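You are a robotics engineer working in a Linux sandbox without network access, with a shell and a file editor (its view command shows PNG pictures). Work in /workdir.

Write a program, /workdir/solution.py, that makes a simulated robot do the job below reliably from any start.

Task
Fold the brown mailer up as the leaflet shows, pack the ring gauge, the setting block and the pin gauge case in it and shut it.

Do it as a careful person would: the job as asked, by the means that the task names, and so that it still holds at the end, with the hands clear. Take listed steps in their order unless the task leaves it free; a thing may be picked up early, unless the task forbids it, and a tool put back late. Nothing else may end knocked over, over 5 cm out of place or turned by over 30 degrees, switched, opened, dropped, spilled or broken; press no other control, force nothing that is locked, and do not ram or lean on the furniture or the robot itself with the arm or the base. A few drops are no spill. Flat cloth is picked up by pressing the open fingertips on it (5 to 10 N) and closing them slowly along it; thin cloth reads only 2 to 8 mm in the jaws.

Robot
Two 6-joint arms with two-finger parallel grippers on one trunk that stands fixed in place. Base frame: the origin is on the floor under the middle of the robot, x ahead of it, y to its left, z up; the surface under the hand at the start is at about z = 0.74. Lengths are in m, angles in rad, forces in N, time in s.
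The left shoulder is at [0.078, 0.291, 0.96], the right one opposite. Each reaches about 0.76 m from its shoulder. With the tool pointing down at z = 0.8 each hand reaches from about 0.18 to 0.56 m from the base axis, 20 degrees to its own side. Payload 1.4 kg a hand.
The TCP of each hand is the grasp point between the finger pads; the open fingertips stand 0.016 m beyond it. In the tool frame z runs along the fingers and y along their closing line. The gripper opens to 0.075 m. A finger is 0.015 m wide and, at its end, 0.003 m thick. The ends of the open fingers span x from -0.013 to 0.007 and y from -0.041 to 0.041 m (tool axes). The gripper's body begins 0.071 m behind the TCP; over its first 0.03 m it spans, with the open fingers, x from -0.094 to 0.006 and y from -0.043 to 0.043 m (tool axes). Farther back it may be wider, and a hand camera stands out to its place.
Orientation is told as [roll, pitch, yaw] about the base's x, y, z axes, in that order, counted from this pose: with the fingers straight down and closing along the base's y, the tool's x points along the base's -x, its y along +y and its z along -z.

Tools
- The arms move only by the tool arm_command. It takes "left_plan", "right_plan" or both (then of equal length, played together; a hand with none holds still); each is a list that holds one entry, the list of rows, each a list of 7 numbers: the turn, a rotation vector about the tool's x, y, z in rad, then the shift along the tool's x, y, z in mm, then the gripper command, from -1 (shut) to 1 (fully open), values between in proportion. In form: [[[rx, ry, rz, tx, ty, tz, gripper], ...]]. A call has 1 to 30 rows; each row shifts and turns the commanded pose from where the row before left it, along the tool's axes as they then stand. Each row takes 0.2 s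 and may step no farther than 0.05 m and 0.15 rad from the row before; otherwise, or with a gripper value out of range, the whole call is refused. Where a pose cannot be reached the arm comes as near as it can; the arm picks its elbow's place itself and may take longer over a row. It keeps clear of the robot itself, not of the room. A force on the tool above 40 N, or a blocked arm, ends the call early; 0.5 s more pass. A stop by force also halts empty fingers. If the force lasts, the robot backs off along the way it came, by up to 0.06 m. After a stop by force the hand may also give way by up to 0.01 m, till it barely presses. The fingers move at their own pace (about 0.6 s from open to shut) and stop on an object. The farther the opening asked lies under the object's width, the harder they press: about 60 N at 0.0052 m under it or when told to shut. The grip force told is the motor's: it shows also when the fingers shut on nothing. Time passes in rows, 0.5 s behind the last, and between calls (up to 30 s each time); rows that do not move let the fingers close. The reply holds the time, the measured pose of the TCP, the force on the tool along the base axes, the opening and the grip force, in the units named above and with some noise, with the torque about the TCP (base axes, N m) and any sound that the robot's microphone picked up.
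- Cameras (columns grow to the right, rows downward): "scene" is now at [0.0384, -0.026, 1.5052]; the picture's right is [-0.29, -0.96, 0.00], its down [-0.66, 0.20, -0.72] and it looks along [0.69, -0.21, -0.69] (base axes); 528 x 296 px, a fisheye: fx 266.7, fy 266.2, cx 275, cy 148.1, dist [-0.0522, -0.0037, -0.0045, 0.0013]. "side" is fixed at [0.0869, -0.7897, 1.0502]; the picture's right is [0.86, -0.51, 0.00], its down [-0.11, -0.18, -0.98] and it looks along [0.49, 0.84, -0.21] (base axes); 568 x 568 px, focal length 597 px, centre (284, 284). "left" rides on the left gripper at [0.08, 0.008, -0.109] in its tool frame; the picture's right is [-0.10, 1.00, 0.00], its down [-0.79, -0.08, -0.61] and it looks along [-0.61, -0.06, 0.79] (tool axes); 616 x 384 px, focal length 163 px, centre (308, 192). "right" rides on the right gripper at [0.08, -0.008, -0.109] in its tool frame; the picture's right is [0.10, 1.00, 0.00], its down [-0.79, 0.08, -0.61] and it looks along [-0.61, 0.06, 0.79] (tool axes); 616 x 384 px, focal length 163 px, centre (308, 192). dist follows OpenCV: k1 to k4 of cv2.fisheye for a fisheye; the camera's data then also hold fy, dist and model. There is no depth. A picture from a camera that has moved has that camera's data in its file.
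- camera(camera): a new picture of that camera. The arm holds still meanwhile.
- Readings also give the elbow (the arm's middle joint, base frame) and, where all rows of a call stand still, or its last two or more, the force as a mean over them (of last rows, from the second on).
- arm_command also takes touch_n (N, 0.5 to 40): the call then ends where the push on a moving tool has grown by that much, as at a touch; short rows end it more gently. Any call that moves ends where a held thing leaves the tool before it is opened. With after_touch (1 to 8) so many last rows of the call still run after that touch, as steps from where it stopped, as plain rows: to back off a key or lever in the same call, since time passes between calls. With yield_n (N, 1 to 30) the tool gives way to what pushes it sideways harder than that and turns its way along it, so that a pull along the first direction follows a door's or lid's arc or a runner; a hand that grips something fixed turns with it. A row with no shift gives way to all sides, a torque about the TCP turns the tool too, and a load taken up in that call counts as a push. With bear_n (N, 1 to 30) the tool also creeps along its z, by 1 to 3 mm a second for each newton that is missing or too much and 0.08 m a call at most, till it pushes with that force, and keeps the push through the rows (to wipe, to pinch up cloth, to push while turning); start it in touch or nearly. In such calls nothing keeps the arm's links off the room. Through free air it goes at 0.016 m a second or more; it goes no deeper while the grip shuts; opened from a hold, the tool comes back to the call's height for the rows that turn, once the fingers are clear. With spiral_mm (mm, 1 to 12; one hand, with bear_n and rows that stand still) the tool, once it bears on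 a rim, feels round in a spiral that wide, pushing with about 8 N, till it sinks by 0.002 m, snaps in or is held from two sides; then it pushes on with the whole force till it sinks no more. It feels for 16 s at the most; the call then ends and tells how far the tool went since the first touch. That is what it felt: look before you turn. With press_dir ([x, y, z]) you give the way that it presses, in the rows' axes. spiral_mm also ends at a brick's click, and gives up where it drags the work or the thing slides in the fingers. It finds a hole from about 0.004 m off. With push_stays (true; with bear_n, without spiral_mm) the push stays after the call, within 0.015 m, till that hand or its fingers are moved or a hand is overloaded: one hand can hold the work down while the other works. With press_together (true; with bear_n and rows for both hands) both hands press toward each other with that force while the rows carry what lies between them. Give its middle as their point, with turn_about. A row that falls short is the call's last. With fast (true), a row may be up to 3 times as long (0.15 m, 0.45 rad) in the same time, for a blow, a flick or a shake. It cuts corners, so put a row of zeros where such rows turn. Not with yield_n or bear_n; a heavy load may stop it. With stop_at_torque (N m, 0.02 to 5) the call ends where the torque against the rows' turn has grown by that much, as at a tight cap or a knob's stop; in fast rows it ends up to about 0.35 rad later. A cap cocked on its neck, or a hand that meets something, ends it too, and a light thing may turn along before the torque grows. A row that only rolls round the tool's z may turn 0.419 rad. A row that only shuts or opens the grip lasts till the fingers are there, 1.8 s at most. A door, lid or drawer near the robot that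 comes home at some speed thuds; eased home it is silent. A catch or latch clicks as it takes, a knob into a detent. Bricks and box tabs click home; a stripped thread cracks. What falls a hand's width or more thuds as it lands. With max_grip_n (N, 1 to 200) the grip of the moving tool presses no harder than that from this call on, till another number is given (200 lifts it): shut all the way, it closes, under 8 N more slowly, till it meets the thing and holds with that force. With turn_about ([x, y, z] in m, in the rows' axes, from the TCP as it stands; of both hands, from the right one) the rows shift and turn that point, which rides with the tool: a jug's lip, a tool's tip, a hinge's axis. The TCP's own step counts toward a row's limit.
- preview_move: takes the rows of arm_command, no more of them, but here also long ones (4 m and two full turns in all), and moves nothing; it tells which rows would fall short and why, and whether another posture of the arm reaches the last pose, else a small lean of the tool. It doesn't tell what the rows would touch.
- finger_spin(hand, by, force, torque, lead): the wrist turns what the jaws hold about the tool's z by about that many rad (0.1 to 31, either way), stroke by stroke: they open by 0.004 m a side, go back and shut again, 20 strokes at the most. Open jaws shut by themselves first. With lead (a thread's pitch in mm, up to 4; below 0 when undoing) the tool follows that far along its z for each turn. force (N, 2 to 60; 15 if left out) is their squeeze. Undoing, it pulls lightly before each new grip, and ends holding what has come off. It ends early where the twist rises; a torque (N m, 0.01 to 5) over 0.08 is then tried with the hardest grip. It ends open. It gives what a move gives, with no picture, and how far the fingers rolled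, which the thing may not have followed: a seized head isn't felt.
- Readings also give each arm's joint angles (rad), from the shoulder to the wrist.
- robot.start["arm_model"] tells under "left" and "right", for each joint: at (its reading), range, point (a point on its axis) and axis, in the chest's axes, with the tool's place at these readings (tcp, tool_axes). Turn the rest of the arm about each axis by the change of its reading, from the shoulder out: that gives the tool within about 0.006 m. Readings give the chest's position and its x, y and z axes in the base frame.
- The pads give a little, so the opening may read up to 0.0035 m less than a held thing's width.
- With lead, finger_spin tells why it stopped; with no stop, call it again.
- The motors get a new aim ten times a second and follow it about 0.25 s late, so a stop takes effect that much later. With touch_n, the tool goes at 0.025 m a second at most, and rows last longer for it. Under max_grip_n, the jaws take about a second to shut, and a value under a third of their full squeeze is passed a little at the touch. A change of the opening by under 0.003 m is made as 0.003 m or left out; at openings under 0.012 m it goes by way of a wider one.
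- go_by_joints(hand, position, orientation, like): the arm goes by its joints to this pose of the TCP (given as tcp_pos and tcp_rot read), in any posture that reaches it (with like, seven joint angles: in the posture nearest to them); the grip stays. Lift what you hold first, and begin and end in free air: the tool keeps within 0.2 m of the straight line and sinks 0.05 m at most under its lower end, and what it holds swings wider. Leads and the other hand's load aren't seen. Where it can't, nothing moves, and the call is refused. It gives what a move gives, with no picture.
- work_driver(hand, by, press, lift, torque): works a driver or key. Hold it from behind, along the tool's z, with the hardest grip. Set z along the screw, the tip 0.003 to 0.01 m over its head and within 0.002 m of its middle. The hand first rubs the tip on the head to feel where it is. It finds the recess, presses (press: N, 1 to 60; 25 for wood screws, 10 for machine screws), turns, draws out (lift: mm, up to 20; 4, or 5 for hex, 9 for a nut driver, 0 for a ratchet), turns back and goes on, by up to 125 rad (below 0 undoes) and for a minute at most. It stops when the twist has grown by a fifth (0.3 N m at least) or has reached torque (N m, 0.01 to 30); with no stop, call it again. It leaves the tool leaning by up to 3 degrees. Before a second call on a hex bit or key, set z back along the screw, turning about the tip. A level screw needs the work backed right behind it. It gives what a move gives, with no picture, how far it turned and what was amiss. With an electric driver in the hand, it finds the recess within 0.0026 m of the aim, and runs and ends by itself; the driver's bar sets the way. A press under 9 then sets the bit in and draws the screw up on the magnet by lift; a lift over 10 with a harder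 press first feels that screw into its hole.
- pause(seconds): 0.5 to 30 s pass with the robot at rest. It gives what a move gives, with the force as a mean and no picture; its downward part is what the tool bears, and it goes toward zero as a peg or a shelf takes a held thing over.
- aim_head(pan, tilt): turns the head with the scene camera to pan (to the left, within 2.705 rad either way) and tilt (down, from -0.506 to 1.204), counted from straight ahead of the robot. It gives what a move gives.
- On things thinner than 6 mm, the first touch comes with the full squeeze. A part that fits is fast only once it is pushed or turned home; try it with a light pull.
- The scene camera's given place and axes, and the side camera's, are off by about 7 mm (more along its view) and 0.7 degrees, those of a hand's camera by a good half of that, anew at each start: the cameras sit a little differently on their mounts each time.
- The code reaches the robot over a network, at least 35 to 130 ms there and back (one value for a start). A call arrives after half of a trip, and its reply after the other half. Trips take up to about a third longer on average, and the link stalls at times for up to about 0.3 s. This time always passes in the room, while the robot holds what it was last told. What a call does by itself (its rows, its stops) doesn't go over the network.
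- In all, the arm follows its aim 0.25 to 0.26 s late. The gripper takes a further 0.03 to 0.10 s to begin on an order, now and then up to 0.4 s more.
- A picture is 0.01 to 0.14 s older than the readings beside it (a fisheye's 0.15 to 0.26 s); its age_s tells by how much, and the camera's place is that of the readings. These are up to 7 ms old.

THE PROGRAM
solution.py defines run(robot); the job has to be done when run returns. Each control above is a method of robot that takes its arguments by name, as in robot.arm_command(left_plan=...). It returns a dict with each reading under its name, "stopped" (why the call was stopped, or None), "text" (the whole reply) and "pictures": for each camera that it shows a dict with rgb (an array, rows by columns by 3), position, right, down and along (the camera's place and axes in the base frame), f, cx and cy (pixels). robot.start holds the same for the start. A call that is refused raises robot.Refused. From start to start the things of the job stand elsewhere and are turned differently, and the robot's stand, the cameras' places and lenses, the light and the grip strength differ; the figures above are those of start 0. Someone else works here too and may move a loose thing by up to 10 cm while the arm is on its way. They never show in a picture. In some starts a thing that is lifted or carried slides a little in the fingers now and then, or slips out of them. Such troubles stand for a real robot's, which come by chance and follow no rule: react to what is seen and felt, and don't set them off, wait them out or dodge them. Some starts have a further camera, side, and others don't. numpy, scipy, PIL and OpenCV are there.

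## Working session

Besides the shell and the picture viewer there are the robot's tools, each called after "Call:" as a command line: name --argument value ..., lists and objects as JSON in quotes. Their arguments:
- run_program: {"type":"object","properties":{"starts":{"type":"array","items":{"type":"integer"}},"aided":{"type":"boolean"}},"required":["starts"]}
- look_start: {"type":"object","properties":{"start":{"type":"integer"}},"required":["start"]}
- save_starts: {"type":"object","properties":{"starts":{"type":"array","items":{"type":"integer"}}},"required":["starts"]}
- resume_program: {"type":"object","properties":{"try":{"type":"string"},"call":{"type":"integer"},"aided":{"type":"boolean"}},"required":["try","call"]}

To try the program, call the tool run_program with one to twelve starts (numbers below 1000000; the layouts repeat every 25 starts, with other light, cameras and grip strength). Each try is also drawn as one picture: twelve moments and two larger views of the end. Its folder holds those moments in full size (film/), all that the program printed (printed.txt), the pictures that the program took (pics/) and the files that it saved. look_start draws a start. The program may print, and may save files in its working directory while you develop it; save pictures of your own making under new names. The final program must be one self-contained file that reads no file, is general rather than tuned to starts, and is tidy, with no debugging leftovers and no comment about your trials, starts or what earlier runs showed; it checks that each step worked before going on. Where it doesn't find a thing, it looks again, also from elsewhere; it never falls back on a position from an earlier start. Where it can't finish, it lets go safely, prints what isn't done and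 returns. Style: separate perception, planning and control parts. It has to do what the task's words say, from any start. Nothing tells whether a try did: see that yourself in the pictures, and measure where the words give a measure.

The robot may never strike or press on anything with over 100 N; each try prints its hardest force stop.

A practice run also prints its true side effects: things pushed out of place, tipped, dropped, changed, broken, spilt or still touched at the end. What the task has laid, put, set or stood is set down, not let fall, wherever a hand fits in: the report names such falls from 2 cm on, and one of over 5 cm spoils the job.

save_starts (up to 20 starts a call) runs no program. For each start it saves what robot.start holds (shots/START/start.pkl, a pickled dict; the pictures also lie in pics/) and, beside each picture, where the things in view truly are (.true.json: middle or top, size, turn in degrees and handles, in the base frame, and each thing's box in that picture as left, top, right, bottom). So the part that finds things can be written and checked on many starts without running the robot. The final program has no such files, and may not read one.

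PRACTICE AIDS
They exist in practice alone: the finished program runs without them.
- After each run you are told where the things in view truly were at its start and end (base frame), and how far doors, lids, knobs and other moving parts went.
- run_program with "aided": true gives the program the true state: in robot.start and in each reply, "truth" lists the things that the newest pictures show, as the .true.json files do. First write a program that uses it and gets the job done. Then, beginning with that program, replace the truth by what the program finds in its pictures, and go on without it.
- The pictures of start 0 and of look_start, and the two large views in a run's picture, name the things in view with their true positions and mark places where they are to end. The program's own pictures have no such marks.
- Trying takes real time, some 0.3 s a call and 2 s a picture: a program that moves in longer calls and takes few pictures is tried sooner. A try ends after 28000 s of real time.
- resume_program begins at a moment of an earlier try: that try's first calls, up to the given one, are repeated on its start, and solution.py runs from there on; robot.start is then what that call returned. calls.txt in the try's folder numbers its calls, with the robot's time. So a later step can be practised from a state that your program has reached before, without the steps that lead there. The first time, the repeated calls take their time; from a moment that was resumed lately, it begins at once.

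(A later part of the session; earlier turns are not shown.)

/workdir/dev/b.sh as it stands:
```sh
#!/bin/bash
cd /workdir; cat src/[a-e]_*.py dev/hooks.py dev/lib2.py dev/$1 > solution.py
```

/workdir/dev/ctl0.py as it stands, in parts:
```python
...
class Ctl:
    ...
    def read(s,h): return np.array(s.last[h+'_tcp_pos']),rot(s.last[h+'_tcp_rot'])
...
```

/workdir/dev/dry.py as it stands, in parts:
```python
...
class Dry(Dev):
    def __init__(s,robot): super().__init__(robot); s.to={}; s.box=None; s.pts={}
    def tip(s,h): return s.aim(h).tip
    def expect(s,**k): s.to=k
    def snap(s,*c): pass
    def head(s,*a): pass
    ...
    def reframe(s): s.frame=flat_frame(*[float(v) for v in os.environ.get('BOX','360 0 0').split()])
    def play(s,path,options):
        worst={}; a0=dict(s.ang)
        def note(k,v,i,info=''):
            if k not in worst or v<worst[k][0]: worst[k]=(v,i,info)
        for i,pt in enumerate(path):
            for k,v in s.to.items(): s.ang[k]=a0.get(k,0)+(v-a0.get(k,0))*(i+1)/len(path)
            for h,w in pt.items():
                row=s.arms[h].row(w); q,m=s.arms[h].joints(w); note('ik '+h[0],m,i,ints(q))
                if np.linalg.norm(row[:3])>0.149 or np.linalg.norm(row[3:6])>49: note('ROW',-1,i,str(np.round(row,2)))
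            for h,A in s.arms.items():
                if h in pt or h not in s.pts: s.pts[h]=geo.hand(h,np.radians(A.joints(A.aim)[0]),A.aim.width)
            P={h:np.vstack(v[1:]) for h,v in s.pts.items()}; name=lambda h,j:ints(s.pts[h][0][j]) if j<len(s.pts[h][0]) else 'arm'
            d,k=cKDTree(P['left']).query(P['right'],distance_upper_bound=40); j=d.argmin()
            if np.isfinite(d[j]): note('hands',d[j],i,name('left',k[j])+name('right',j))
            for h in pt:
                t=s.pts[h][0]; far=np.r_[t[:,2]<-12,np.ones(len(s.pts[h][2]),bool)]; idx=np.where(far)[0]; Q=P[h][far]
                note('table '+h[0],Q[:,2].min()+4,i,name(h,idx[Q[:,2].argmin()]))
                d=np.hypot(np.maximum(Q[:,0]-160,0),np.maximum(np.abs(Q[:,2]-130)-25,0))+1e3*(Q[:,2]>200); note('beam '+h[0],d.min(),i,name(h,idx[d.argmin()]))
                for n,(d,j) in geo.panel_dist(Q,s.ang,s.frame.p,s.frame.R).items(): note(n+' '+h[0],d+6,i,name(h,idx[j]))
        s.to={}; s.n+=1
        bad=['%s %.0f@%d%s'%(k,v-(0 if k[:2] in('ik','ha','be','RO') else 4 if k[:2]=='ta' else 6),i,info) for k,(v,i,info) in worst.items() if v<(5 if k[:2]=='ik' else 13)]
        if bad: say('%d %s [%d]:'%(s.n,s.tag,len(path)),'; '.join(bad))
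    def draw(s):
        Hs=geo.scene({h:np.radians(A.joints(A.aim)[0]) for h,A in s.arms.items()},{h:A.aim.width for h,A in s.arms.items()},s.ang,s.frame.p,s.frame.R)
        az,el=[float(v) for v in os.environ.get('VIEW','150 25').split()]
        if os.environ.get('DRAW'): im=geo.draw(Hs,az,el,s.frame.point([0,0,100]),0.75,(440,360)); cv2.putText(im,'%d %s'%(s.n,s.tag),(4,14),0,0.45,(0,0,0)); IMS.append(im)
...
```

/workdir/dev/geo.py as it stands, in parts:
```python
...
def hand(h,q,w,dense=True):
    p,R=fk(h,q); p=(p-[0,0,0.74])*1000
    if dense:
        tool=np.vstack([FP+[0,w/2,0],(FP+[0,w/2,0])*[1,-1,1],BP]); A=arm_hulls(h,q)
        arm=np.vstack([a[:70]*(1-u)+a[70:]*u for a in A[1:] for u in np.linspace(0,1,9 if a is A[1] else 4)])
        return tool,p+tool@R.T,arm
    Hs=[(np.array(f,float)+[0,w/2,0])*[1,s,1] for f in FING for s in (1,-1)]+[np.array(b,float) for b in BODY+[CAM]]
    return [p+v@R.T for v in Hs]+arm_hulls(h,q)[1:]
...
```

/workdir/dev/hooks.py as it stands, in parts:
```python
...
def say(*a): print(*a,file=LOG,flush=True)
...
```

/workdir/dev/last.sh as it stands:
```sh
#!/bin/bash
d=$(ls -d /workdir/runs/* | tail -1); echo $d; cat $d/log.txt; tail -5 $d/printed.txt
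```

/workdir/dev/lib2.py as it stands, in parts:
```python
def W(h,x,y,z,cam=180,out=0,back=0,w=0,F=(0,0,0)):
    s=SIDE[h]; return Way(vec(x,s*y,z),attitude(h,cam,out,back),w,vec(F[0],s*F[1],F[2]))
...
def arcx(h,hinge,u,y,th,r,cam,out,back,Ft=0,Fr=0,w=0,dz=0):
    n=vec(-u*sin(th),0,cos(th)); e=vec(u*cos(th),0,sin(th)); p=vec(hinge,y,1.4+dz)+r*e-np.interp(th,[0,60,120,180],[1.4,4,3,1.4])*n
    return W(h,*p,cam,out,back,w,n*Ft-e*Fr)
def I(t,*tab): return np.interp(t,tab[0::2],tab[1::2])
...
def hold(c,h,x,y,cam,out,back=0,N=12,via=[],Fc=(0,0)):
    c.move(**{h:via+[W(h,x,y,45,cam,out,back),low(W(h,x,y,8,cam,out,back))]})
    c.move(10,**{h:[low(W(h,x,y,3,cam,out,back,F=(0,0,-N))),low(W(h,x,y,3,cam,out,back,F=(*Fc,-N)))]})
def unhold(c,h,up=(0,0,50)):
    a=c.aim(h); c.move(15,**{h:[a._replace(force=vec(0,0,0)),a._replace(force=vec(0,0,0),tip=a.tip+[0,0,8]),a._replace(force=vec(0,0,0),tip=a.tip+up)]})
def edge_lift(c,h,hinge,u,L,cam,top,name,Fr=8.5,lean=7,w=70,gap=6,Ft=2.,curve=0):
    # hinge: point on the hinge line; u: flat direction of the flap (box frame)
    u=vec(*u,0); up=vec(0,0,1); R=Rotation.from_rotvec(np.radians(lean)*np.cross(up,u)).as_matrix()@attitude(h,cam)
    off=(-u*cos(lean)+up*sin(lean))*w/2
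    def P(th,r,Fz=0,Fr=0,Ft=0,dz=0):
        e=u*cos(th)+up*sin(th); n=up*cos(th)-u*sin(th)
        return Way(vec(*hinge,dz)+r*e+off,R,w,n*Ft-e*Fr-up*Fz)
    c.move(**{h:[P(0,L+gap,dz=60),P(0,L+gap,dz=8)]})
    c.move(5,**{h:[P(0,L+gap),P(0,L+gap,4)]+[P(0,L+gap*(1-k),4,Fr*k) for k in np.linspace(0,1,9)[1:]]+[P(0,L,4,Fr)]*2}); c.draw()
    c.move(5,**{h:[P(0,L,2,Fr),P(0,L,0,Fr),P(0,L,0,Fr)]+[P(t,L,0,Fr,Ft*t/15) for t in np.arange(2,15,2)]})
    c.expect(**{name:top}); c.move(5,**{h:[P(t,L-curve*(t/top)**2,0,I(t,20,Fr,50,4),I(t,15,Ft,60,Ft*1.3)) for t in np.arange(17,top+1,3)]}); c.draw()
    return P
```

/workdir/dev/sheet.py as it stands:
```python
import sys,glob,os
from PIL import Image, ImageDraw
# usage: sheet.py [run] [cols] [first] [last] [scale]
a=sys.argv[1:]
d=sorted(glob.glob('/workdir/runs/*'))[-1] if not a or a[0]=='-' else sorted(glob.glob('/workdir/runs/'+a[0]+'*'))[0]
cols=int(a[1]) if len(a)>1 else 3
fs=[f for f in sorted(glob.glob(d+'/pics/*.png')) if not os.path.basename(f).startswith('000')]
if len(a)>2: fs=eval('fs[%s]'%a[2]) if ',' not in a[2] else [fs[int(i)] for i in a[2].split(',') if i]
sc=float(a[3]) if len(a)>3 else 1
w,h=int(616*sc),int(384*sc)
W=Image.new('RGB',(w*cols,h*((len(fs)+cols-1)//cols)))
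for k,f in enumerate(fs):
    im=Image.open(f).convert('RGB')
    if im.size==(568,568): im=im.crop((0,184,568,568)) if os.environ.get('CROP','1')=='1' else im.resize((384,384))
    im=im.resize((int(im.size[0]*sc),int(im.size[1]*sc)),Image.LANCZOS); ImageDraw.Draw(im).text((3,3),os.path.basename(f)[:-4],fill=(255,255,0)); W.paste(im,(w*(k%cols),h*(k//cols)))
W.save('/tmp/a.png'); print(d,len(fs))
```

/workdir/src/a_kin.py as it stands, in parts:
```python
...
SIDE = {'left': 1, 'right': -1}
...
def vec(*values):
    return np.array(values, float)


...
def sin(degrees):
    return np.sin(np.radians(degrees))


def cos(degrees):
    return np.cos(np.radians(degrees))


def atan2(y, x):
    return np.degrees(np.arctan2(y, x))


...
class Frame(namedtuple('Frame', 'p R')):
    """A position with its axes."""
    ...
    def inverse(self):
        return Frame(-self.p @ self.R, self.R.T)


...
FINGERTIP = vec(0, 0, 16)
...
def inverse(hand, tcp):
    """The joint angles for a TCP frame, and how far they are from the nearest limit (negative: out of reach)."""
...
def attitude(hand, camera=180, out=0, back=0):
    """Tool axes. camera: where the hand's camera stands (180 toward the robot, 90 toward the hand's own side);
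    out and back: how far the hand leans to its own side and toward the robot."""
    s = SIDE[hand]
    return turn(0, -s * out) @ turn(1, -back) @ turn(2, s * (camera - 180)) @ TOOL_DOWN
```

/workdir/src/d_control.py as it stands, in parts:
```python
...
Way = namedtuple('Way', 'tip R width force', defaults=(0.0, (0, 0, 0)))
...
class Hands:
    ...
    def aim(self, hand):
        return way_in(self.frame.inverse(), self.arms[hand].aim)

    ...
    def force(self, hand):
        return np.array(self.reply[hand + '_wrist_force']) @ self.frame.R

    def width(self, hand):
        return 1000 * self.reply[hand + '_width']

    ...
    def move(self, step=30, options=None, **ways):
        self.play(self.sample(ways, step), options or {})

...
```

```bash
cd /workdir/dev; ./last.sh | cut -c1-200; python3 sheet.py - 3 : 0.8
```

```text
/workdir/runs/024_start2
        box (368 4 0) z0 t0 
restored /workdir/runs/020_start2/states.pkl 5
#6 12s side right | r (0 -220 90) err(1 -2 2) F(0 0 -2) w0.0
#7 15s side right | l (0 -70 11) err(-1 0 0) F(2 0 2) w0.0
#8 16s side right | l (0 -70 6) err(-4 2 -2) F(1 3 15) w0.0
#9 18s side right | r (0 -227 11) err(-2 -3 -2) F(0 0 2) w70.0
#10 21s side right | r (0 -219 3) err(-4 4 -2) F(-3 -6 5) w70.6
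#11 23s side right | r (0 -217 29) err(-4 5 1) F(-1 -4 -2) w70.4
        box (368 4 0) z0 t0 Ro=5 Rt=6 Ri=6
#12 24s side right | r (0 -208 54) err(-3 5 1) F(0 -4 0) w70.4
        box (368 4 0) z0 t0 Ro=8 Rt=13 Ri=12
#13 26s side right | r (0 -194 75) err(-3 5 1) F(0 -3 0) w70.4
        box (368 4 0) z0 t0 Ro=12 Rt=24 Ri=15
#14 27s side right | r (0 -176 93) err(4 14 0) F(0 0 -1) w70.0
        box (368 4 0) z0 t0 Rt=4 Ri=-2
#15 28s side right | r (0 -155 106) err(3 13 3) F(-2 0 0) w70.0
#16 30s side right | r (0 -132 113) err(0 11 -2) F(-5 -3 -1) w70.0
#17 pic side
#18 34s side right | r (0 -158 159) err(0 2 4) F(-5 -2 -2) w70.0
#19 37s side right | l (0 -70 56) err(-3 -2 1) F(-2 1 0) w0.0
#20 39s side left | l (0 220 90) err(-2 1 0) F(2 -1 -1) w0.0
#21 42s side left | r (0 70 11) err(-2 0 -1) F(0 0 2) w0.0
        box (368 4 0) z0 t0 
#22 44s side left | r (0 70 6) err(-4 -3 -3) F(-1 -4 15) w0.0
#23 45s side left | l (0 227 9) err(-3 0 -2) F(0 -1 0) w70.0
#24 48s side left | l (0 219 1) err(-4 -2 -1) F(-1 8 6) w70.6
#25 50s side left | l (0 217 27) err(-3 -3 1) F(-1 7 -1) w70.6
        box (368 4 0) z0 t0 Lo=2 Lt=8 Li=8
#26 52s side left | l (0 207 52) err(-3 -8 1) F(0 5 0) w70.6
        box (368 3 0) z0 t0 Lt=23 Li=18
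#27 53s side left | l (0 194 74) err(-3 -11 -1) F(-1 3 0) w70.4
        box (368 3 0) z0 t0 Lo=2 Lt=37 Li=20
#28 54s side left | l (0 176 91) err(5 -20 -1) F(0 1 -2) w70.0
        box (368 4 0) z0 t0 Lt=12 Li=4
#29 56s side left | l (0 154 104) err(3 -18 1) F(-2 2 -1) w70.0
#30 57s side left | l (0 132 111) err(0 -7 -4) F(-3 4 -1) w69.9
#31 pic side
#32 62s side left | l (0 158 157) err(0 -2 2) F(-4 2 -1) w70.0
#33 64s side left | r (0 70 56) err(-2 2 1) F(-2 0 -1) w0.0
/workdir/runs/024_start2 2
```

```bash
cd /workdir/dev; python3 - <<'E'
s=open('lib2.py').read()
a=s.index('def edge_lift(')
s=s[:a]+'''def edge_lift(c,h,hinge,u,L,cam,top,name,Fr=8.5,lean=4,w=70,gap=7,Ft=3.,Fz=6,step=8,roll=0,chunks=(12,),follow=0.):
    u=vec(*u,0); up=vec(0,0,1)
    def P(th,r,Fz=0,Fr=0,Ft=0,dz=0):
        ln=lean+follow*th
        R=Rotation.from_rotvec(np.radians(roll)*u).as_matrix()@Rotation.from_rotvec(np.radians(ln)*np.cross(up,u)).as_matrix()@attitude(h,cam)
        off=(-u*cos(ln)+up*sin(ln))*w/2+up*7*abs(sin(roll))
        e=u*cos(th)+up*sin(th); n=up*cos(th)-u*sin(th)
        return Way(vec(*hinge,dz)+r*e+off,R,w,n*Ft-e*Fr-up*Fz)
    q=c.quiet; c.quiet=True; c.move(**{h:[P(0,L+gap,dz=60),P(0,L+gap,dz=8)]}); c.quiet=q
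    c.move(5,**{h:[P(0,L+gap),P(0,L+gap,Fz*0.7)]+[P(0,L+gap*(1-k),Fz*(0.7+0.3*k),Fr*k) for k in np.linspace(0,1,9)[1:]]+[P(0,L,Fz,Fr)]*2}); c.draw()
    t0=0
    for t1 in (*chunks,top):
        c.expect(**{name:t1}); c.move(step,**{h:([P(0,L,Fz/2,Fr),P(0,L,0,Fr)] if t0==0 else [])+[P(t,L,0,I(t,20,Fr,50,Fr*0.7),I(t,0,0,14,Ft)) for t in np.linspace(t0,t1,int((t1-t0)*L/57.3/step)+2)[1:]]}); t0=t1
        err=c.tip(h)-c.aim(h).tip
        if err@u<-22: say('   SLIP'); a=c.aim(h); c.move(**{h:[a._replace(tip=a.tip+[0,0,30],force=vec(0,0,0))]}); return False
    c.draw(); c.expect(**{name:0.56*(top-14)})
    c.move(8,**{h:[P(top*0.7,L,0,Fr*0.6,1),P(top*0.4,L,0,2,0),P(top*0.4,L+6),P(top*0.4,L+6,dz=15),P(top*0.4,L,dz=70)]})
    return True
'''
open('lib2.py','w').write(s)
E
cat > exp3.py <<'E'
def experiment(c):
    c.reframe(); H,K='right','left'
    c.move(left=[W(K,100,170,90,90)]); hold(c,H,-25,-90,65,35,15,Fc=(3,0))
    for kw in [dict(Fr=8,lean=3),dict(Fr=11,lean=3),dict(Fr=11,lean=7,roll=5),dict(Fr=11,lean=3,roll=-5),dict(Fr=14,lean=0)]:
        c.tag=str(kw); c.reframe()
        if edge_lift(c,K,(61.5,128),(1,0),70.5,90,45,'B',chunks=(10,25),**kw): break
    unhold(c,H); c.move(left=[W(K,60,200,120,120,20)],right=[W(H,-20,120,120,90,10)])
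    c.reframe(); H,K='left','right'
    c.move(right=[W(K,-90,30,90,90)]); hold(c,H,10,0,90,38,-5,Fc=(-3,0))
    for kw in [dict(Fr=8,lean=3),dict(Fr=11,lean=3),dict(Fr=14,lean=0)]:
        c.tag=str(kw); c.reframe()
        if edge_lift(c,K,(-61.5,-30),(-1,0),73,90,45,'F',chunks=(10,25),**kw): break
    unhold(c,H)
E
./b.sh exp3.py; BOX="368 0 0" python3 dry.py 2>&1
```

```text
9 {'Fr': 8, 'lean': 3} [16]: Lid l 0@5(-35 42 -18); Lw l -1@6(-15 42 -15)
14 {'Fr': 8, 'lean': 3} [5]: hands 12@3armarm
19 {'Fr': 8, 'lean': 3} [4]: hands 1@3(-70 -43 -88)(-41 -58 -63)
20 {'Fr': 8, 'lean': 3} [16]: hands 2@0(-71 -43 -71)(-30 -58 -55)
```

```bash
cd /workdir/dev; sed -i "s/hold(c,H,10,0,90,38,-5/hold(c,H,25,0,90,42,-8/; s/W(K,-90,30,90,90)/W(K,-90,60,90,90)/" exp3.py; ./b.sh exp3.py; BOX="368 0 0" python3 dry.py 2>&1
```

```text
9 {'Fr': 8, 'lean': 3} [16]: Lid l 0@5(-35 42 -18); Lw l -1@6(-15 42 -15)
```

Call:
resume_program --try "020_start2" --call 5 --aided true

```text
start 2: the program ran to its end; ended at 57 s after 25 calls; force stops 0; side effects: mailer is still touched; mailer front is still touched; picture: runs/025_start2/film.png
truly, at the start (base frame, m): brown mailer middle [0.389, 0.031, 0.741], turned -88.0 degrees; ring gauge middle [0.727, 0.368, 0.748], turned -105.0 degrees; brown mailer inside top [0.393, 0.031, 0.743], turned -88.0 degrees; setting block middle [0.535, 0.274, 0.748], turned 149.0 degrees; pin gauge case middle [0.511, -0.377, 0.748], turned -105.0 degrees; brown mailer right front ear middle [0.297, -0.1, 0.741], turned to -0.0 degrees (shut 90.0, open 0.0); brown mailer front wall middle [0.292, 0.027, 0.741], turned to 0.0 degrees (shut 90.0, open 0.0); brown mailer right outer wall middle [0.394, -0.109, 0.741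], turned to -0.0 degrees (shut 90.0, open 0.0); brown mailer right wall top middle [0.396, -0.149, 0.741], turned to 0.0 degrees (shut 90.0, open 0.0); brown mailer right inner wall middle [0.397, -0.188, 0.741], turned to 0.0 degrees (shut 90.0, open 0.0); brown mailer right back ear middle [0.491, -0.093, 0.741], turned to 0.0 degrees (shut 90.0, open 0.0); brown mailer left front ear middle [0.288, 0.155, 0.741], turned to -0.0 degrees (shut 90.0, open 0.0); brown mailer back wall middle [0.488, 0.034, 0.741], turned to -0.0 degrees (shut 90.0, open 0.0); brown mailer left inner wall middle [0.382, 0.25, 0.741], turned to 0.0 degrees (shut 90.0, open 0.0); brown mailer left outer wall middle [0.385, 0.171, 0.741], turned to 0.0 degrees (shut 90.0, open 0.0); brown mailer left wall top middle [0.383, 0.211, 0.741], turned to 0.0 degrees (shut 90.0, open 0.0)
truly, at the end (base frame, m): brown mailer middle [0.374, 0.01, 0.741], turned -85.0 degrees; ring gauge middle [0.727, 0.368, 0.748], turned -105.0 degrees; brown mailer inside top [0.378, 0.01, 0.743], turned -85.0 degrees; setting block middle [0.535, 0.274, 0.748], turned 149.0 degrees; pin gauge case middle [0.511, -0.377, 0.748], turned -105.0 degrees; brown mailer front wall middle [0.276, 0.002, 0.742], turned to 0.2 degrees (shut 90.0, open 0.0); brown mailer back wall middle [0.471, 0.018, 0.744], turned to 4.5 degrees (shut 90.0, open 0.0); brown mailer right front ear middle [0.288, -0.125, 0.742], turned to 0.0 degrees (shut 90.0, open 0.0); brown mailer left outer wall middle [0.362, 0.149, 0.742], turned to 0.1 degrees (shut 90.0, open 0.0); brown mailer left back ear middle [0.459, 0.144, 0.75], turned to 11.1 degrees (shut 90.0, open 0.0); brown mailer right outer wall middle [0.385, -0.13, 0.742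], turned to 0.0 degrees (shut 90.0, open 0.0); brown mailer left front ear middle [0.267, 0.129, 0.742], turned to 0.0 degrees (shut 90.0, open 0.0); brown mailer right back ear middle [0.48, -0.11, 0.744], turned to 0.0 degrees (shut 90.0, open 0.0); brown mailer left wall top middle [0.359, 0.189, 0.742], turned to 0.1 degrees (shut 90.0, open 0.0); brown mailer lid middle [0.567, 0.026, 0.751], turned to -0.7 degrees (shut 90.0, open 0.0); brown mailer right wall top middle [0.388, -0.17, 0.742], turned to 0.1 degrees (shut 90.0, open 0.0)
truly, parts that move: brown mailer right front ear turns from 90 (shut) to 0 (open) degrees: -0 at the start, -0 to -0 on the way, 0 at the end; brown mailer front wall turns from 90 (shut) to 0 (open) degrees: 0 at the start, 0 to 0.2 on the way, 0.2 at the end; brown mailer right outer wall turns from 90 (shut) to 0 (open) degrees: -0 at the start, -0 to 0.2 on the way, 0 at the end; brown mailer right wall top turns from 90 (shut) to 0 (open) degrees: 0 at the start, 0 to 0.1 on the way, 0.1 at the end; brown mailer right inner wall turns from 90 (shut) to 0 (open) degrees: 0 at the start, 0 to 0 on the way, -0 at the end; brown mailer right back ear turns from 90 (shut) to 0 (open) degrees: 0 at the start, 0 to 0 on the way, 0 at the end; brown mailer left front ear turns from 90 (shut) to 0 (open) degrees: -0 at the start, -0 to -0 on the way, 0 at the end; brown mailer back wall turns from 90 (shut) to 0 (open) degrees: -0 at the start, -0 to 22.9 on the way, 4.5 at the end
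```

```bash
cd /workdir/dev; ./last.sh | cut -c1-200
```

```text
/workdir/runs/025_start2
        box (368 4 0) z0 t0 
restored /workdir/runs/020_start2/states.pkl 5
#6 14s  | l (100 170 90) err(0 1 -2) F(-6 2 0) w0.0
#7 18s  | r (-25 90 12) err(-3 -2 -2) F(0 -1 2) w0.0
#8 20s  | r (-25 90 7) err(-2 -8 -3) F(-5 -5 19) w0.0
#10 25s {'Fr': 8, 'lean': 3} | l (97 128 2) err(-6 -3 -1) F(8 -1 6) w70.6
        box (369 4 0) z0 t0 
#11 26s {'Fr': 8, 'lean': 3} | l (96 128 14) err(-6 -2 -5) F(10 -2 -2) w70.7
        box (369 4 0) z0 t0 B=4 Lbe=5
#12 27s {'Fr': 8, 'lean': 3} | l (90 128 32) err(-3 0 -9) F(11 0 -3) w70.9
        box (370 5 1) z0 t0 B=12 Lbe=15
#13 28s {'Fr': 8, 'lean': 3} | l (76 128 52) err(-50 8 -10) F(4 -2 -2) w70.0
        box (370 6 2) z0 t0 B=1 Lbe=4 Lid=-1
   SLIP
#14 30s {'Fr': 8, 'lean': 3} | l (76 128 82) err(-8 -5 0) F(-4 1 -1) w70.0
#16 34s {'Fr': 11, 'lean': 3} | l (97 128 2) err(-7 -4 -2) F(11 -2 5) w70.9
        box (371 6 2) z0 t0 B=1 Lbe=5 Lid=-1
#17 36s {'Fr': 11, 'lean': 3} | l (96 128 14) err(-6 -3 -8) F(11 0 -2) w71.1
        box (371 6 2) z0 t0 B=2 Lbe=9 Lid=-1
#18 37s {'Fr': 11, 'lean': 3} | l (90 128 32) err(-5 2 -10) F(14 -1 -2) w71.1
        box (372 8 3) z0 t0 B=11 Lbe=20 Lid=-1
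#19 38s {'Fr': 11, 'lean': 3} | l (76 128 52) err(2 5 -14) F(9 3 0) w70.9
        box (373 9 5) z0 t0 B=23 Lbe=29
#20 42s {'Fr': 11, 'lean': 3} | l (94 128 94) err(1 2 -4) F(2 1 -2) w70.0
        box (373 9 5) z0 t0 B=5 Lbe=11 Lid=-1
#21 45s {'Fr': 11, 'lean': 3} | r (-24 89 57) err(-2 3 0) F(-1 -1 -2) w0.0
        box (374 10 5) z5 t4 B=5 Lbe=11 Lid=-1
#22 47s {'Fr': 11, 'lean': 3} | l (60 200 120) err(0 0 -3) F(4 -2 0) w0.0 | r (-20 -120 120) err(-2 -1 0) F(-1 1 -1) w0.0
        box (374 10 5) z5 t4 Lbe=11
#23 48s {'Fr': 11, 'lean': 3} | r (-90 -60 90) err(-2 0 1) F(-4 -5 0) w0.0
#24 51s {'Fr': 11, 'lean': 3} | l (25 0 13) err(-3 2 -4) F(0 0 1) w0.0
        box (374 10 5) z1 t1 B=4 Lbe=11 Lid=-1
#25 52s {'Fr': 11, 'lean': 3} | l (25 0 8) err(-7 4 -4) F(3 2 18) w0.0
        box (373 10 5) z0 t0 B=4 Lbe=11 Lid=-1
#27 56s {'Fr': 8, 'lean': 3} | r (-96 -30 0) err(0 0 0) F(-6 0 4) w70.4
   !! None ['right hand out of reach, approached as far as the arm can: row 10 (row 10: the arm would meet the other arm; short by 0.005 m and 0.017 rad)']
        box (374 10 5) z0 t0 B=4 Lbe=11 Lid=-1
TROUBLE a move fell short: out of reach
#28 pic left
#29 pic right
#30 pic side
```

```bash
cd /workdir/dev; python3 - <<'E'
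s=open('dry.py').read()
s=s.replace("            for h in pt:\n                t=s.pts","""            if any(A.aim.force.any() for A in s.arms.values()) and i%2==len(path)%2^1:
                C={h:np.vstack(geo.hand(h,np.radians(inverse(h,A.command)[0]+A.offsets),A.aim.width)[1:]) for h,A in s.arms.items()}
                d,k=cKDTree(C['left']).query(C['right'],distance_upper_bound=40); j=d.argmin()
                if np.isfinite(d[j]): note('hands-cmd',d[j],i,name('left',k[j])+name('right',j))
                for h in pt:
                    note('ik-cmd '+h[0],inverse(h,s.arms[h].command)[1],i); Q=C[h]; d=np.hypot(np.maximum(Q[:,0]-160,0),np.maximum(np.abs(Q[:,2]-130)-25,0))+1e3*(Q[:,2]>200); note('beam-cmd '+h[0],d.min(),i,name(h,d.argmin()))
            for h in pt:\n                t=s.pts""")
s=s.replace("    def tip(s,h): return s.aim(h).tip","    def tip(s,h): return s.aim(h).tip\n    def force(s,h): return -s.aim(h).force\n    def width(s,h): return s.aim(h).width")
open('dry.py','w').write(s)
s=open('lib2.py').read()
a=s.index('def edge_lift(')
s=s[:a]+'''def lift_edge(c,K,x,hy,L,back,name,top=55,Fr=8,lean=7,w=70,gap=8,Ft=2.5,Fz=6,follow=0.3,cam=180):
    def P(th,r=L,Fz=0,Fr=0,Ft=0,dz=0):
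        ln=lean+follow*th; e=vec(0,cos(th),sin(th)); n=vec(0,-sin(th),cos(th))
        p=vec(x,hy,dz+7*abs(sin(back)))+r*e+vec(0,-cos(ln),sin(ln))*w/2
        return W(K,*p,cam,ln,back,w,n*Ft-e*Fr-vec(0,0,Fz))
    c.move(**{K:[P(0,L+gap,dz=60),P(0,L+gap,dz=8)]})
    c.move(5,**{K:[P(0,L+gap),P(0,L+gap,Fz*0.7)]+[P(0,L+gap*(1-k),Fz*(0.7+0.3*k),Fr*k) for k in np.linspace(0,1,9)[1:]]+[P(0,L,Fz,Fr)]*2}); c.draw()
    t0=0
    for t1 in (30,top):
        c.expect(**{name:t1}); c.move(8,**{K:([P(0,L,Fz/2,Fr),P(0,L,0,Fr)] if t0==0 else [])+[P(t,L,0,I(t,20,Fr,50,Fr*0.7),I(t,0,0,14,Ft)) for t in np.arange(t0+5,t1+1,5)]}); t0=t1
        if (c.tip(K)-c.aim(K).tip)[1]*SIDE[K]<-22: say('   SLIP'); a=c.aim(K); c.move(**{K:[a._replace(tip=a.tip+[0,0,30],force=vec(0,0,0))]}); return False
    c.draw(); c.expect(**{name:0.56*(top-14)})
    c.move(8,**{K:[P(top*0.7,L,0,Fr*0.5,1),P(top*0.45,L,0,1,0),P(top*0.45,L+10),P(top*0.45,L+10,dz=15),P(top*0.45,L+10,dz=50)]})
    return True
'''
open('lib2.py','w').write(s)
E
cat > exp2.py <<'E'
def wing(c):
    c.tag='wing'; H,K='right','left'
    c.move(left=[W(K,150,170,90,180,0,20)]); hold(c,H,190,5,160,35,30,Fc=(0,-3))
    for k in range(3):
        if lift_edge(c,K,203,92,65.5,20,'Lw'): break
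    unhold(c,H); c.reframe()
def back(c):
    c.tag='back'; H,K='right','left'
    c.move(left=[W(K,190,190,80,180,40,15),W(K,200,185,30,180,60,10)])
    hold(c,H,10,45,150,48,20,N=14)
    def P(t,Ft=1):
        return arcx(K,61.5,1,I(t,0,125,15,110,60,95,100,70),t,I(t,0,140,90,135,180,110),180,I(t,20,62,90,60,140,45,175,30),I(t,0,10,30,0,90,-15,140,-10,175,0),Ft)
    c.move(10,left=[W(K,200,175,7,180,62,10),W(K,200,135,7,180,62,10)]); c.draw(); c.snap('side')
    for t0,t1 in [(0,20),(20,50),(50,90),(90,115),(115,140)]:
        c.expect(B=t1); c.move(10,left=[P(t,2) for t in np.arange(t0+5,t1+1,5)]); c.draw()
    c.snap('side')
    a=c.aim(H); z=vec(0,0,0); c.move(15,right=[a._replace(force=z),a._replace(force=z,tip=a.tip+[0,0,6]),a._replace(force=z,tip=a.tip+[-10,-160,15])])
    c.expect(B=178); c.move(8,left=[P(t,I(t,140,2,180,5)) for t in np.arange(145,181,5)]); c.draw(); c.snap('side')
    c.expect(B=88); c.move(15,left=[P(t,0) for t in np.arange(180,74,-7)]+[W(K,105,220,140,180,60)]); c.snap('side'); c.reframe()
def experiment(c):
    c.reframe(); wing(c); back(c)
E
./b.sh exp2.py; BOX="365 0 0" DRAW=1 VIEW="60 25" python3 dry.py 2>&1
```

```text
13 back [7]: table l 9@6(6 43 -71); Lw l 1@6(5 -8 -12)
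14 back [8]: Lw l -1@6(-14 -10 -22)
15 back [12]: Lw l -1@10(0 -14 -31)
16 back [16]: Lid l 7@15(5 -8 -12); Lw l -1@0(6 -8 -15)
17 back [10]: Lid l 6@2(7 -4 -14); Lw l 6@2(7 -4 -14)
19 back [17]: B r -1@5(-13 -13 -29); Lid r -1@5(-10 0 -34); Rbe r -1@0(-13 -21 -49); Rw r -1@7(-5 0 -53)
21 back [36]: Lid l 6@1(5 8 -12); Lw l 6@1(5 8 -12)
```

```bash
cd /workdir/dev; sed -i 's/hold(c,H,10,45,150,48,20,N=14)/hold(c,H,-10,45,160,52,25,N=14)/; s/a._replace(force=z,tip=a.tip+\[-10,-160,15\])/a._replace(force=z,tip=a.tip+[-25,-50,5]),a._replace(force=z,tip=a.tip+[-25,-160,15])/' exp2.py; ./b.sh exp2.py; BOX="365 0 0" DRAW=1 VIEW="20 25" python3 dry.py 2>&1 | grep -v "Lw l"
```

```text
19 back [18]: B r -1@0(-39 -15 -36); Lid r -1@6(-34 8 -20); Rbe r 1@0(-40 -16 -38); Rw r -1@6(-30 -16 -88)
```

View /tmp/a.png

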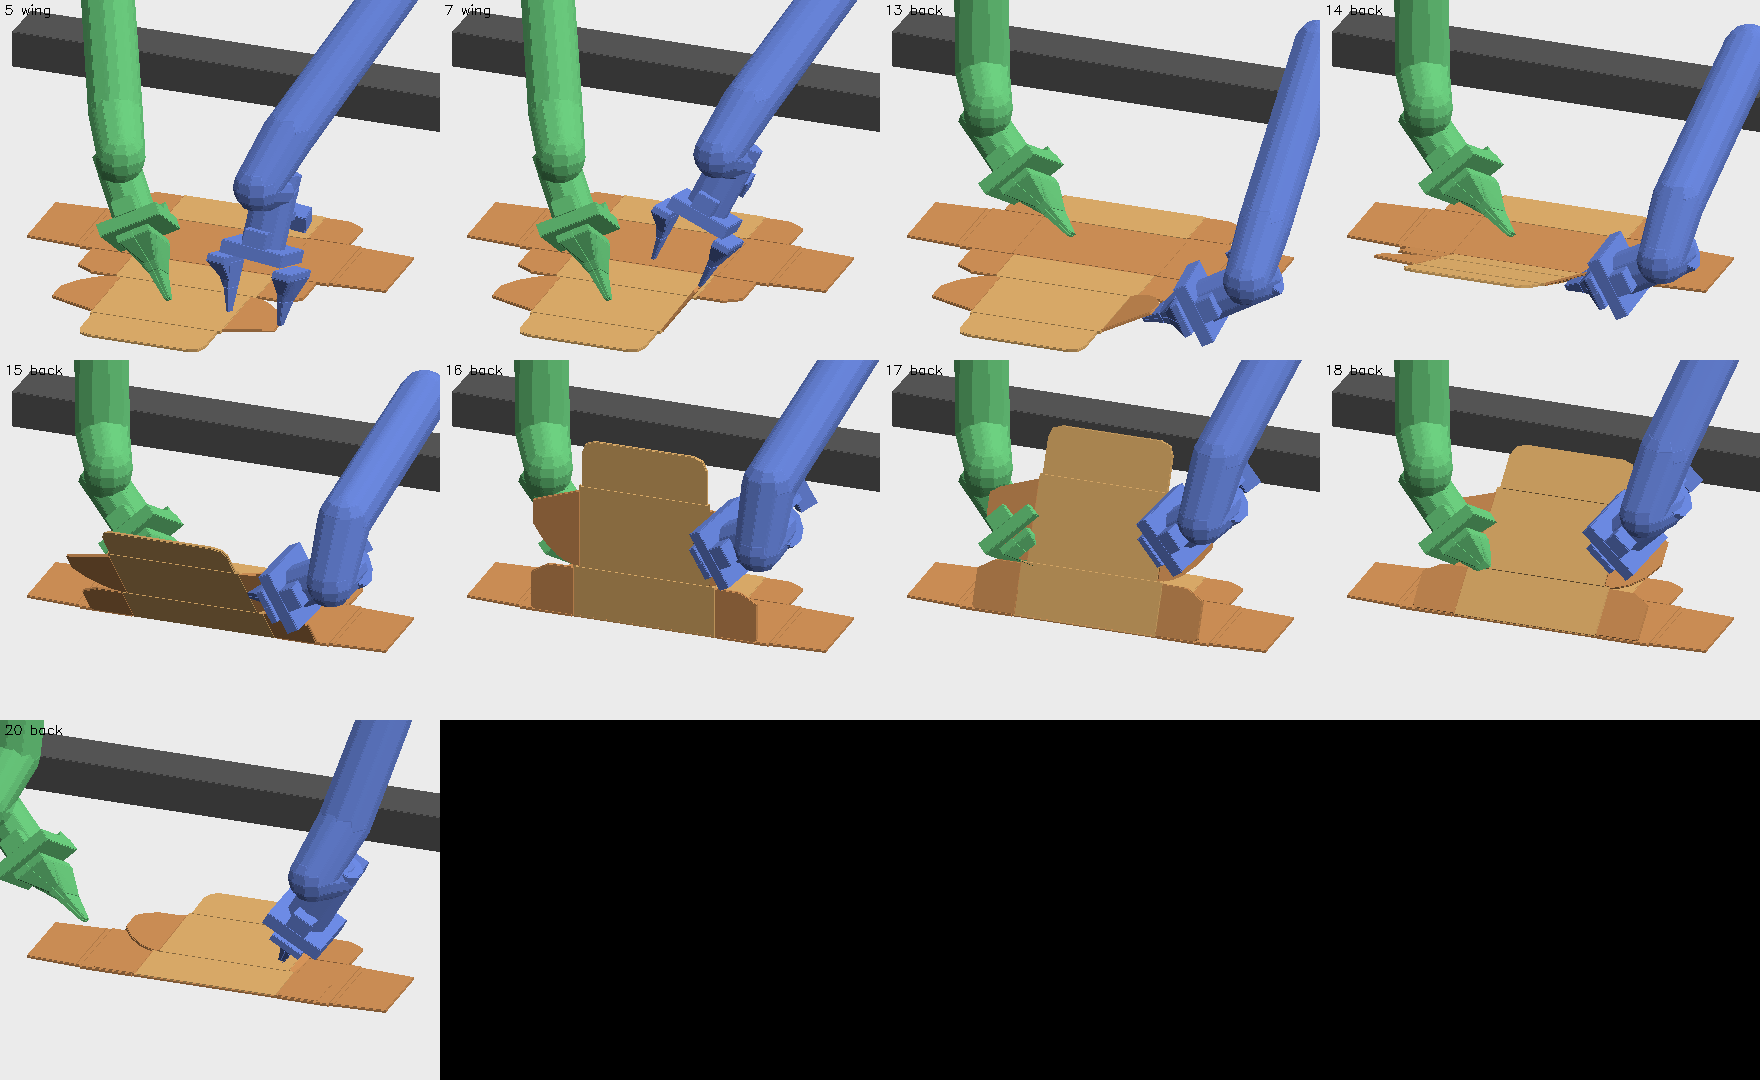

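```bash
cd /workdir/dev; sed -i 's/^            for h in pt:$/            for h in (s.arms if s.to else pt):/' dry.py; cat > exp2.py <<'E'
def wing(c):
    c.tag='wing'; H,K='right','left'
    c.move(left=[W(K,150,170,90,180,0,20)]); hold(c,H,190,5,160,35,30,Fc=(0,-3))
    for k in range(3):
        if lift_edge(c,K,203,92,65.5,20,'Lw'): break
    unhold(c,H); c.reframe()
def back(c):
    c.tag='back'; H,K='right','left'
    c.move(left=[W(K,190,190,80,180,40,15),W(K,200,185,30,180,60,10)])
    hold(c,H,0,-10,110,35,20,N=14)
    def A(t,Ft=1):
        return arcx(K,61.5,1,I(t,0,125,15,110,60,90,100,70),t,I(t,0,140,90,135),I(t,30,180,90,130),I(t,20,62,90,50),I(t,0,10,30,0,60,-15,90,-15),Ft)
    def B(t,Ft=1):
        return arcx(K,61.5,1,I(t,55,90,100,0),t,I(t,100,135,180,100),I(t,55,160,100,100),I(t,55,56,100,40,175,25),I(t,55,-15,90,-20,140,-5,175,0),Ft)
    c.move(10,left=[W(K,200,175,7,180,62,10),W(K,200,135,7,180,62,10)]); c.draw()
    for t0,t1 in [(0,20),(20,50),(50,75),(75,100)]:
        c.expect(B=t1); c.move(10,left=[A(t,2) for t in np.arange(t0+5,t1+1,5)])
    c.draw(); c.snap('side')
    c.expect(B=50); c.move(15,left=[A(t,0) for t in np.arange(100,49,-10)]); c.draw()
    unhold(c,H); hold(c,H,10,175,150,30,0,N=14)
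    for t0,t1 in [(50,80),(80,110),(110,140),(140,180)]:
        c.expect(B=t1); c.move(10,left=[B(t,I(t,50,0,100,2,150,2,180,5)) for t in np.arange(t0+5,t1+1,5)]); c.draw()
    c.snap('side')
    c.expect(B=88); c.move(15,left=[B(t,0) for t in np.arange(180,74,-7)]+[W(K,105,220,140,150,45)]); unhold(c,H); c.snap('side'); c.reframe()
def experiment(c):
    c.reframe(); wing(c); back(c)
E
./b.sh exp2.py; BOX="365 0 0" DRAW=1 VIEW="20 25" python3 dry.py 2>&1
```

```text
13 back [7]: table l 9@6(6 43 -71); Lw l 1@6(5 -8 -12)
14 back [8]: Lw l -1@4(-2 -8 -12)
15 back [12]: ik l -6@11(7 83 14 90 33 -19); Lw l -1@11(4 0 -18); ik-cmd l -3@11
16 back [10]: ik l -10@6(10 79 14 98 36 -34); Lid l 7@9(-6 -8 -12); Lw l -1@1(-17 -11 -25); ik-cmd l -11@5
17 back [10]: Lid l 3@7(5 -8 -12); Lw l 1@0(5 -8 -12); Lid r -1@9(-94 -43 -77)
18 back [11]: ik l -10@7(10 80 14 98 35 -33); ik-cmd l -9@8; Lid l -1@0(-4 -8 -18); Lw l -1@4(0 -14 -31)
22 back [12]: ik l -13@1(9 83 14 97 34 -27); Lid l -1@5(-20 -8 -18); T l -1@11(-3 -22 -53); Lw l -1@3(-8 1 -18); Rw r 5@11(-94 31 -71); ik-cmd l -9@7
23 back [12]: ik l 3@0(20 63 38 85 41 -48); Lid l -1@1(7 -23 -55); T l -1@2(-6 -43 -86); Lw l 7@0(7 -17 -55); Rw r -1@1(-94 37 -82)
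26 back [38]: ik l -5@25(17 73 22 93 39 -42); Rw r -1@37(-89 43 -71); ik-cmd l -4@25
27 back [9]: Rw r -1@5(-89 43 -71)
```

```bash
cd /workdir/dev; cat > srch.py <<'E'
import geo,itertools
exec(open('../src/a_kin.py').read())
def clear(h,x,y,cam,out,back,bx=365,w=0):
    R=attitude(h,cam,out,back); tip=vec(bx+x,SIDE[h]*y,8); q,m=inverse(h,Frame(tip-R@FINGERTIP,R))
    P=geo.hand(h,np.radians(q),w); Q=np.vstack(P[1:])
    beam=(np.hypot(np.maximum(Q[:,0]-160,0),np.maximum(np.abs(Q[:,2]-130)-25,0))+1e3*(Q[:,2]>200)).min()
    L=Q-[bx+61.5,0,0]; r=np.hypot(L[:,0],L[:,2]); th=atan2(L[:,2],L[:,0]); ay=np.abs(L[:,1])
    inside=((ay<100)&(r<270))|((ay<168)&(r<175))
    return m,beam,th[inside].min(),Q[np.r_[P[0][:,2]<-12,np.ones(len(P[2]),bool)],2].min()
res=[]
for cam,out,back in itertools.product([60,80,100,120,140],[30,40,50,60],[20,30,40,50]):
    m,b,t,z=clear('right',-30,0,cam,out,back)
    if m>5 and b>15 and z>12: res.append((round(t),cam,out,back,round(m),round(b),round(z)))
print(*sorted(res)[::-1][:14],sep='\n')
E
python3 srch.py
```

```text
(129, 60, 40, 30, 30, 15, 20)
(128, 60, 30, 30, 37, 28, 23)
(126, 100, 30, 40, 37, 26, 20)
(125, 80, 40, 30, 31, 29, 20)
(124, 80, 30, 30, 38, 43, 23)
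(123, 60, 50, 20, 27, 26, 18)
(122, 60, 40, 20, 33, 46, 22)
(121, 100, 40, 30, 32, 42, 21)
(121, 100, 30, 30, 39, 57, 24)
(121, 60, 30, 20, 40, 61, 26)
(120, 120, 30, 40, 36, 37, 21)
(118, 140, 30, 40, 35, 42, 22)
(118, 80, 40, 20, 35, 61, 23)
(117, 80, 30, 20, 43, 78, 26)
```

```bash
cd /workdir/dev; python3 - <<'E'
s=open('exp2.py').read()
a=s.index('def back('); b=s.index('def experiment')
s=s[:a]+'''def back(c):
    c.tag='back'; H,K='right','left'
    c.move(left=[W(K,190,190,80,180,40,15),W(K,200,185,30,180,60,10)])
    hold(c,H,-30,-10,70,33,30,N=16)
    def A(t,Ft=1,Fr=0):
        return arcx(K,61.5,1,I(t,0,125,15,110,60,90,100,75),t,I(t,0,140,90,135,125,135,180,100),180,I(t,20,62,100,60,140,45,175,30),I(t,0,10,60,5,90,0),Ft,Fr)
    c.move(10,left=[W(K,200,175,7,180,62,10),W(K,200,135,7,180,62,10)]); c.draw()
    for t0,t1 in [(0,20),(20,50),(50,75),(75,100),(100,125)]:
        c.expect(B=t1); c.move(10,left=[A(t,2,I(t,100,0,125,1.5)) for t in np.arange(t0+5,t1+1,5)])
    c.draw(); c.snap('side')
    a=c.aim(H); z=vec(0,0,0); c.move(15,right=[a._replace(force=z),a._replace(force=z,tip=a.tip+[0,0,6]),W(H,-45,100,15,90,40,30),W(H,-30,220,40,130,30,10)]); c.draw()
    for t0,t1 in [(125,150),(150,180)]:
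        c.expect(B=t1); c.move(10,left=[A(t,I(t,150,2,180,5),I(t,150,1.5,170,0)) for t in np.arange(t0+5,t1+1,5)]); c.draw()
    c.snap('side')
    c.expect(B=88); c.move(15,left=[A(t,0) for t in np.arange(180,74,-7)]+[W(K,105,220,140,150,45)]); c.snap('side'); c.reframe()
'''+s[b:]
open('exp2.py','w').write(s)
E
./b.sh exp2.py; BOX="365 0 0" DRAW=1 VIEW="20 25" python3 dry.py 2>&1
```

```text
12 back [7]: beam-cmd r 11@6arm
13 back [7]: table l 9@6(6 43 -71); Lw l 1@6(5 -8 -12)
14 back [8]: Lw l -1@1(-14 -10 -22)
15 back [12]: Lw l -1@2(7 0 -28)
16 back [10]: Lw l -1@1(-3 -9 -20)
17 back [10]: Lid l 3@9(5 -8 -12); Lw l -1@2(7 -2 -14)
18 back [10]: Lid l 3@0(5 -8 -12); Lw l 2@0(7 -4 -14); T r 6@9arm
19 back [24]: Lid r 6@14(-94 -43 -71); T r -1@10arm; Rw r -1@15(-85 -43 -71)
```

Call:
resume_program --try "020_start2" --call 5 --aided true

```text
start 2: the program ran to its end; ended at 75 s after 26 calls; force stops 0; side effects: none; picture: runs/026_start2/film.png
truly, at the start (base frame, m): brown mailer middle [0.389, 0.031, 0.741], turned -88.0 degrees; ring gauge middle [0.727, 0.368, 0.748], turned -105.0 degrees; brown mailer inside top [0.393, 0.031, 0.743], turned -88.0 degrees; setting block middle [0.535, 0.274, 0.748], turned 149.0 degrees; pin gauge case middle [0.511, -0.377, 0.748], turned -105.0 degrees; brown mailer right front ear middle [0.297, -0.1, 0.741], turned to -0.0 degrees (shut 90.0, open 0.0); brown mailer front wall middle [0.292, 0.027, 0.741], turned to 0.0 degrees (shut 90.0, open 0.0); brown mailer right outer wall middle [0.394, -0.109, 0.741], turned to -0.0 degrees (shut 90.0, open 0.0); brown mailer right wall top middle [0.396, -0.149, 0.741], turned to 0.0 degrees (shut 90.0, open 0.0); brown mailer right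 inner wall middle [0.397, -0.188, 0.741], turned to 0.0 degrees (shut 90.0, open 0.0); brown mailer right back ear middle [0.491, -0.093, 0.741], turned to 0.0 degrees (shut 90.0, open 0.0); brown mailer left front ear middle [0.288, 0.155, 0.741], turned to -0.0 degrees (shut 90.0, open 0.0); brown mailer back wall middle [0.488, 0.034, 0.741], turned to -0.0 degrees (shut 90.0, open 0.0); brown mailer left inner wall middle [0.382, 0.25, 0.741], turned to 0.0 degrees (shut 90.0, open 0.0); brown mailer left outer wall middle [0.385, 0.171, 0.741], turned to 0.0 degrees (shut 90.0, open 0.0); brown mailer left wall top middle [0.383, 0.211, 0.741], turned to 0.0 degrees (shut 90.0, open 0.0)
truly, at the end (base frame, m): brown mailer middle [0.375, 0.0, 0.745], turned -90.0 degrees; ring gauge middle [0.727, 0.368, 0.748], turned -105.0 degrees; brown mailer inside top [0.379, 0.0, 0.747], turned -90.0 degrees; setting block middle [0.535, 0.244, 0.748], turned 138.0 degrees; pin gauge case middle [0.511, -0.377, 0.748], turned -105.0 degrees; brown mailer right inner wall middle [0.375, -0.219, 0.745], turned to -0.0 degrees (shut 90.0, open 0.0); brown mailer right wall top middle [0.375, -0.18, 0.745], turned to 0.1 degrees (shut 90.0, open 0.0); brown mailer right outer wall middle [0.375, -0.14, 0.745], turned to -0.0 degrees (shut 90.0, open 0.0); brown mailer right front ear middle [0.278, -0.128, 0.751], turned to 0.0 degrees (shut 90.0, open 0.0); brown mailer right back ear middle [0.471, -0.128, 0.742], turned to 0.0 degrees (shut 90.0, open 0.0); brown mailer left inner wall middle [0.374, 0.219, 0.745], turned to -0.0 degrees (shut 90.0, open 0.0); brown mailer left back ear middle [0.471, 0.127, 0.742], turned to 0.0 degrees (shut 90.0, open 0.0); brown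 mailer left wall top middle [0.374, 0.18, 0.745], turned to 0.1 degrees (shut 90.0, open 0.0); brown mailer left outer wall middle [0.374, 0.14, 0.745], turned to 0.0 degrees (shut 90.0, open 0.0); brown mailer left lid wing middle [0.569, 0.114, 0.759], turned to 36.8 degrees (shut 90.0, open 0.0); brown mailer front wall middle [0.277, 0.0, 0.752], turned to 0.0 degrees (shut 90.0, open 0.0)
truly, parts that move: brown mailer right front ear turns from 90 (shut) to 0 (open) degrees: -0 at the start, -0 to -0 on the way, 0 at the end; brown mailer front wall turns from 90 (shut) to 0 (open) degrees: 0 at the start, 0 to 0 on the way, 0 at the end; brown mailer right outer wall turns from 90 (shut) to 0 (open) degrees: -0 at the start, -0 to 0.1 on the way, -0 at the end; brown mailer right wall top turns from 90 (shut) to 0 (open) degrees: 0 at the start, 0 to 0.1 on the way, 0.1 at the end; brown mailer right inner wall turns from 90 (shut) to 0 (open) degrees: 0 at the start, 0 to 0 on the way, -0 at the end; brown mailer right back ear turns from 90 (shut) to 0 (open) degrees: 0 at the start, 0 to 0 on the way, 0 at the end; brown mailer left front ear turns from 90 (shut) to 0 (open) degrees: -0 at the start, -0 to -0 on the way, 0 at the end; brown mailer back wall turns from 90 (shut) to 0 (open) degrees: -0 at the start, -0.1 to 9.1 on the way, 4.4 at the end
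```

```bash
cd /workdir/dev; ./last.sh | cut -c1-200; CROP=0 python3 sheet.py - 3 : 1
```

```text
/workdir/runs/026_start2
        box (368 4 0) z0 t0 
restored /workdir/runs/020_start2/states.pkl 5
#6 13s wing | l (150 170 90) err(-1 1 0) F(-4 1 0) w0.0
#7 15s wing | r (190 -5 13) err(0 2 2) F(0 0 0) w0.0
#8 17s wing | r (190 -5 8) err(-6 0 -4) F(-2 -6 16) w0.0
        box (369 5 0) z1 t0 
#9 18s wing | l (203 131 15) err(0 0 -1) F(1 0 2) w70.0
#10 22s wing | l (203 123 7) err(-5 -4 -2) F(-4 8 6) w70.6
#11 24s wing | l (203 115 45) err(-3 1 -10) F(7 4 -1) w70.6
        box (369 5 0) z1 t0 Lw=21
#12 26s wing | l (203 97 70) err(-7 -4 -11) F(3 2 0) w70.2
        box (369 5 0) z1 t0 Lw=55
#13 29s wing | l (203 127 93) err(0 1 -3) F(-1 0 -1) w70.0
        box (369 5 0) z1 t0 Lw=25
#14 32s wing | r (190 -5 58) err(-1 2 -1) F(4 2 -2) w0.0
#15 34s back | l (200 185 30) err(-2 -1 0) F(-6 -3 2) w0.0
#16 38s back | r (-30 10 12) err(-2 -3 -3) F(1 0 2) w0.0
#17 40s back | r (-30 10 7) err(-5 -9 -6) F(-3 -1 21) w0.0
        box (369 5 0) z0 t0 Lw=25
#18 42s back | l (200 135 7) err(3 3 6) F(4 3 1) w0.0
        box (369 5 0) z0 t0 Lw=26
#19 44s back | l (193 108 47) err(-1 7 -3) F(6 4 -3) w0.0
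        box (369 5 0) z0 t0 B=9 Lw=47 Lid=4
#20 48s back | l (152 94 104) err(-7 -3 0) F(4 1 -2) w0.0
        box (369 5 0) z0 t0 B=3 Lw=37 Lid=-2
#21 50s back | l (100 84 132) err(-11 -1 -2) F(6 1 -2) w0.0
        box (369 5 0) z0 t0 B=3 Lw=37
#22 53s back | l (41 75 135) err(-10 -1 -4) F(3 1 -1) w0.0
        box (369 5 0) z0 t0 B=3
#23 55s back | l (-14 75 114) err(-8 4 -10) F(5 1 -2) w0.0
#24 pic side
#25 61s back | r (-30 -220 40) err(-1 0 -1) F(-3 1 0) w0.0
        box (370 4 0) z3 t2 
#26 63s back | l (-41 75 63) err(-3 6 -10) F(2 0 1) w0.0
#27 66s back | l (-38 75 3) err(-7 5 -1) F(-4 3 9) w0.0
        box (373 0 0) z0 t0 
#28 pic side
#29 73s back | l (101 112 133) err(0 0 -1) F(-5 -2 0) w0.0
        box (375 0 0) z4 t4 B=4 Lw=37
#30 75s back | l (105 220 140) err(0 1 -3) F(4 1 0) w0.0
        box (375 0 0) z4 t4 Lw=37
#31 pic side
/workdir/runs/026_start2 3
```

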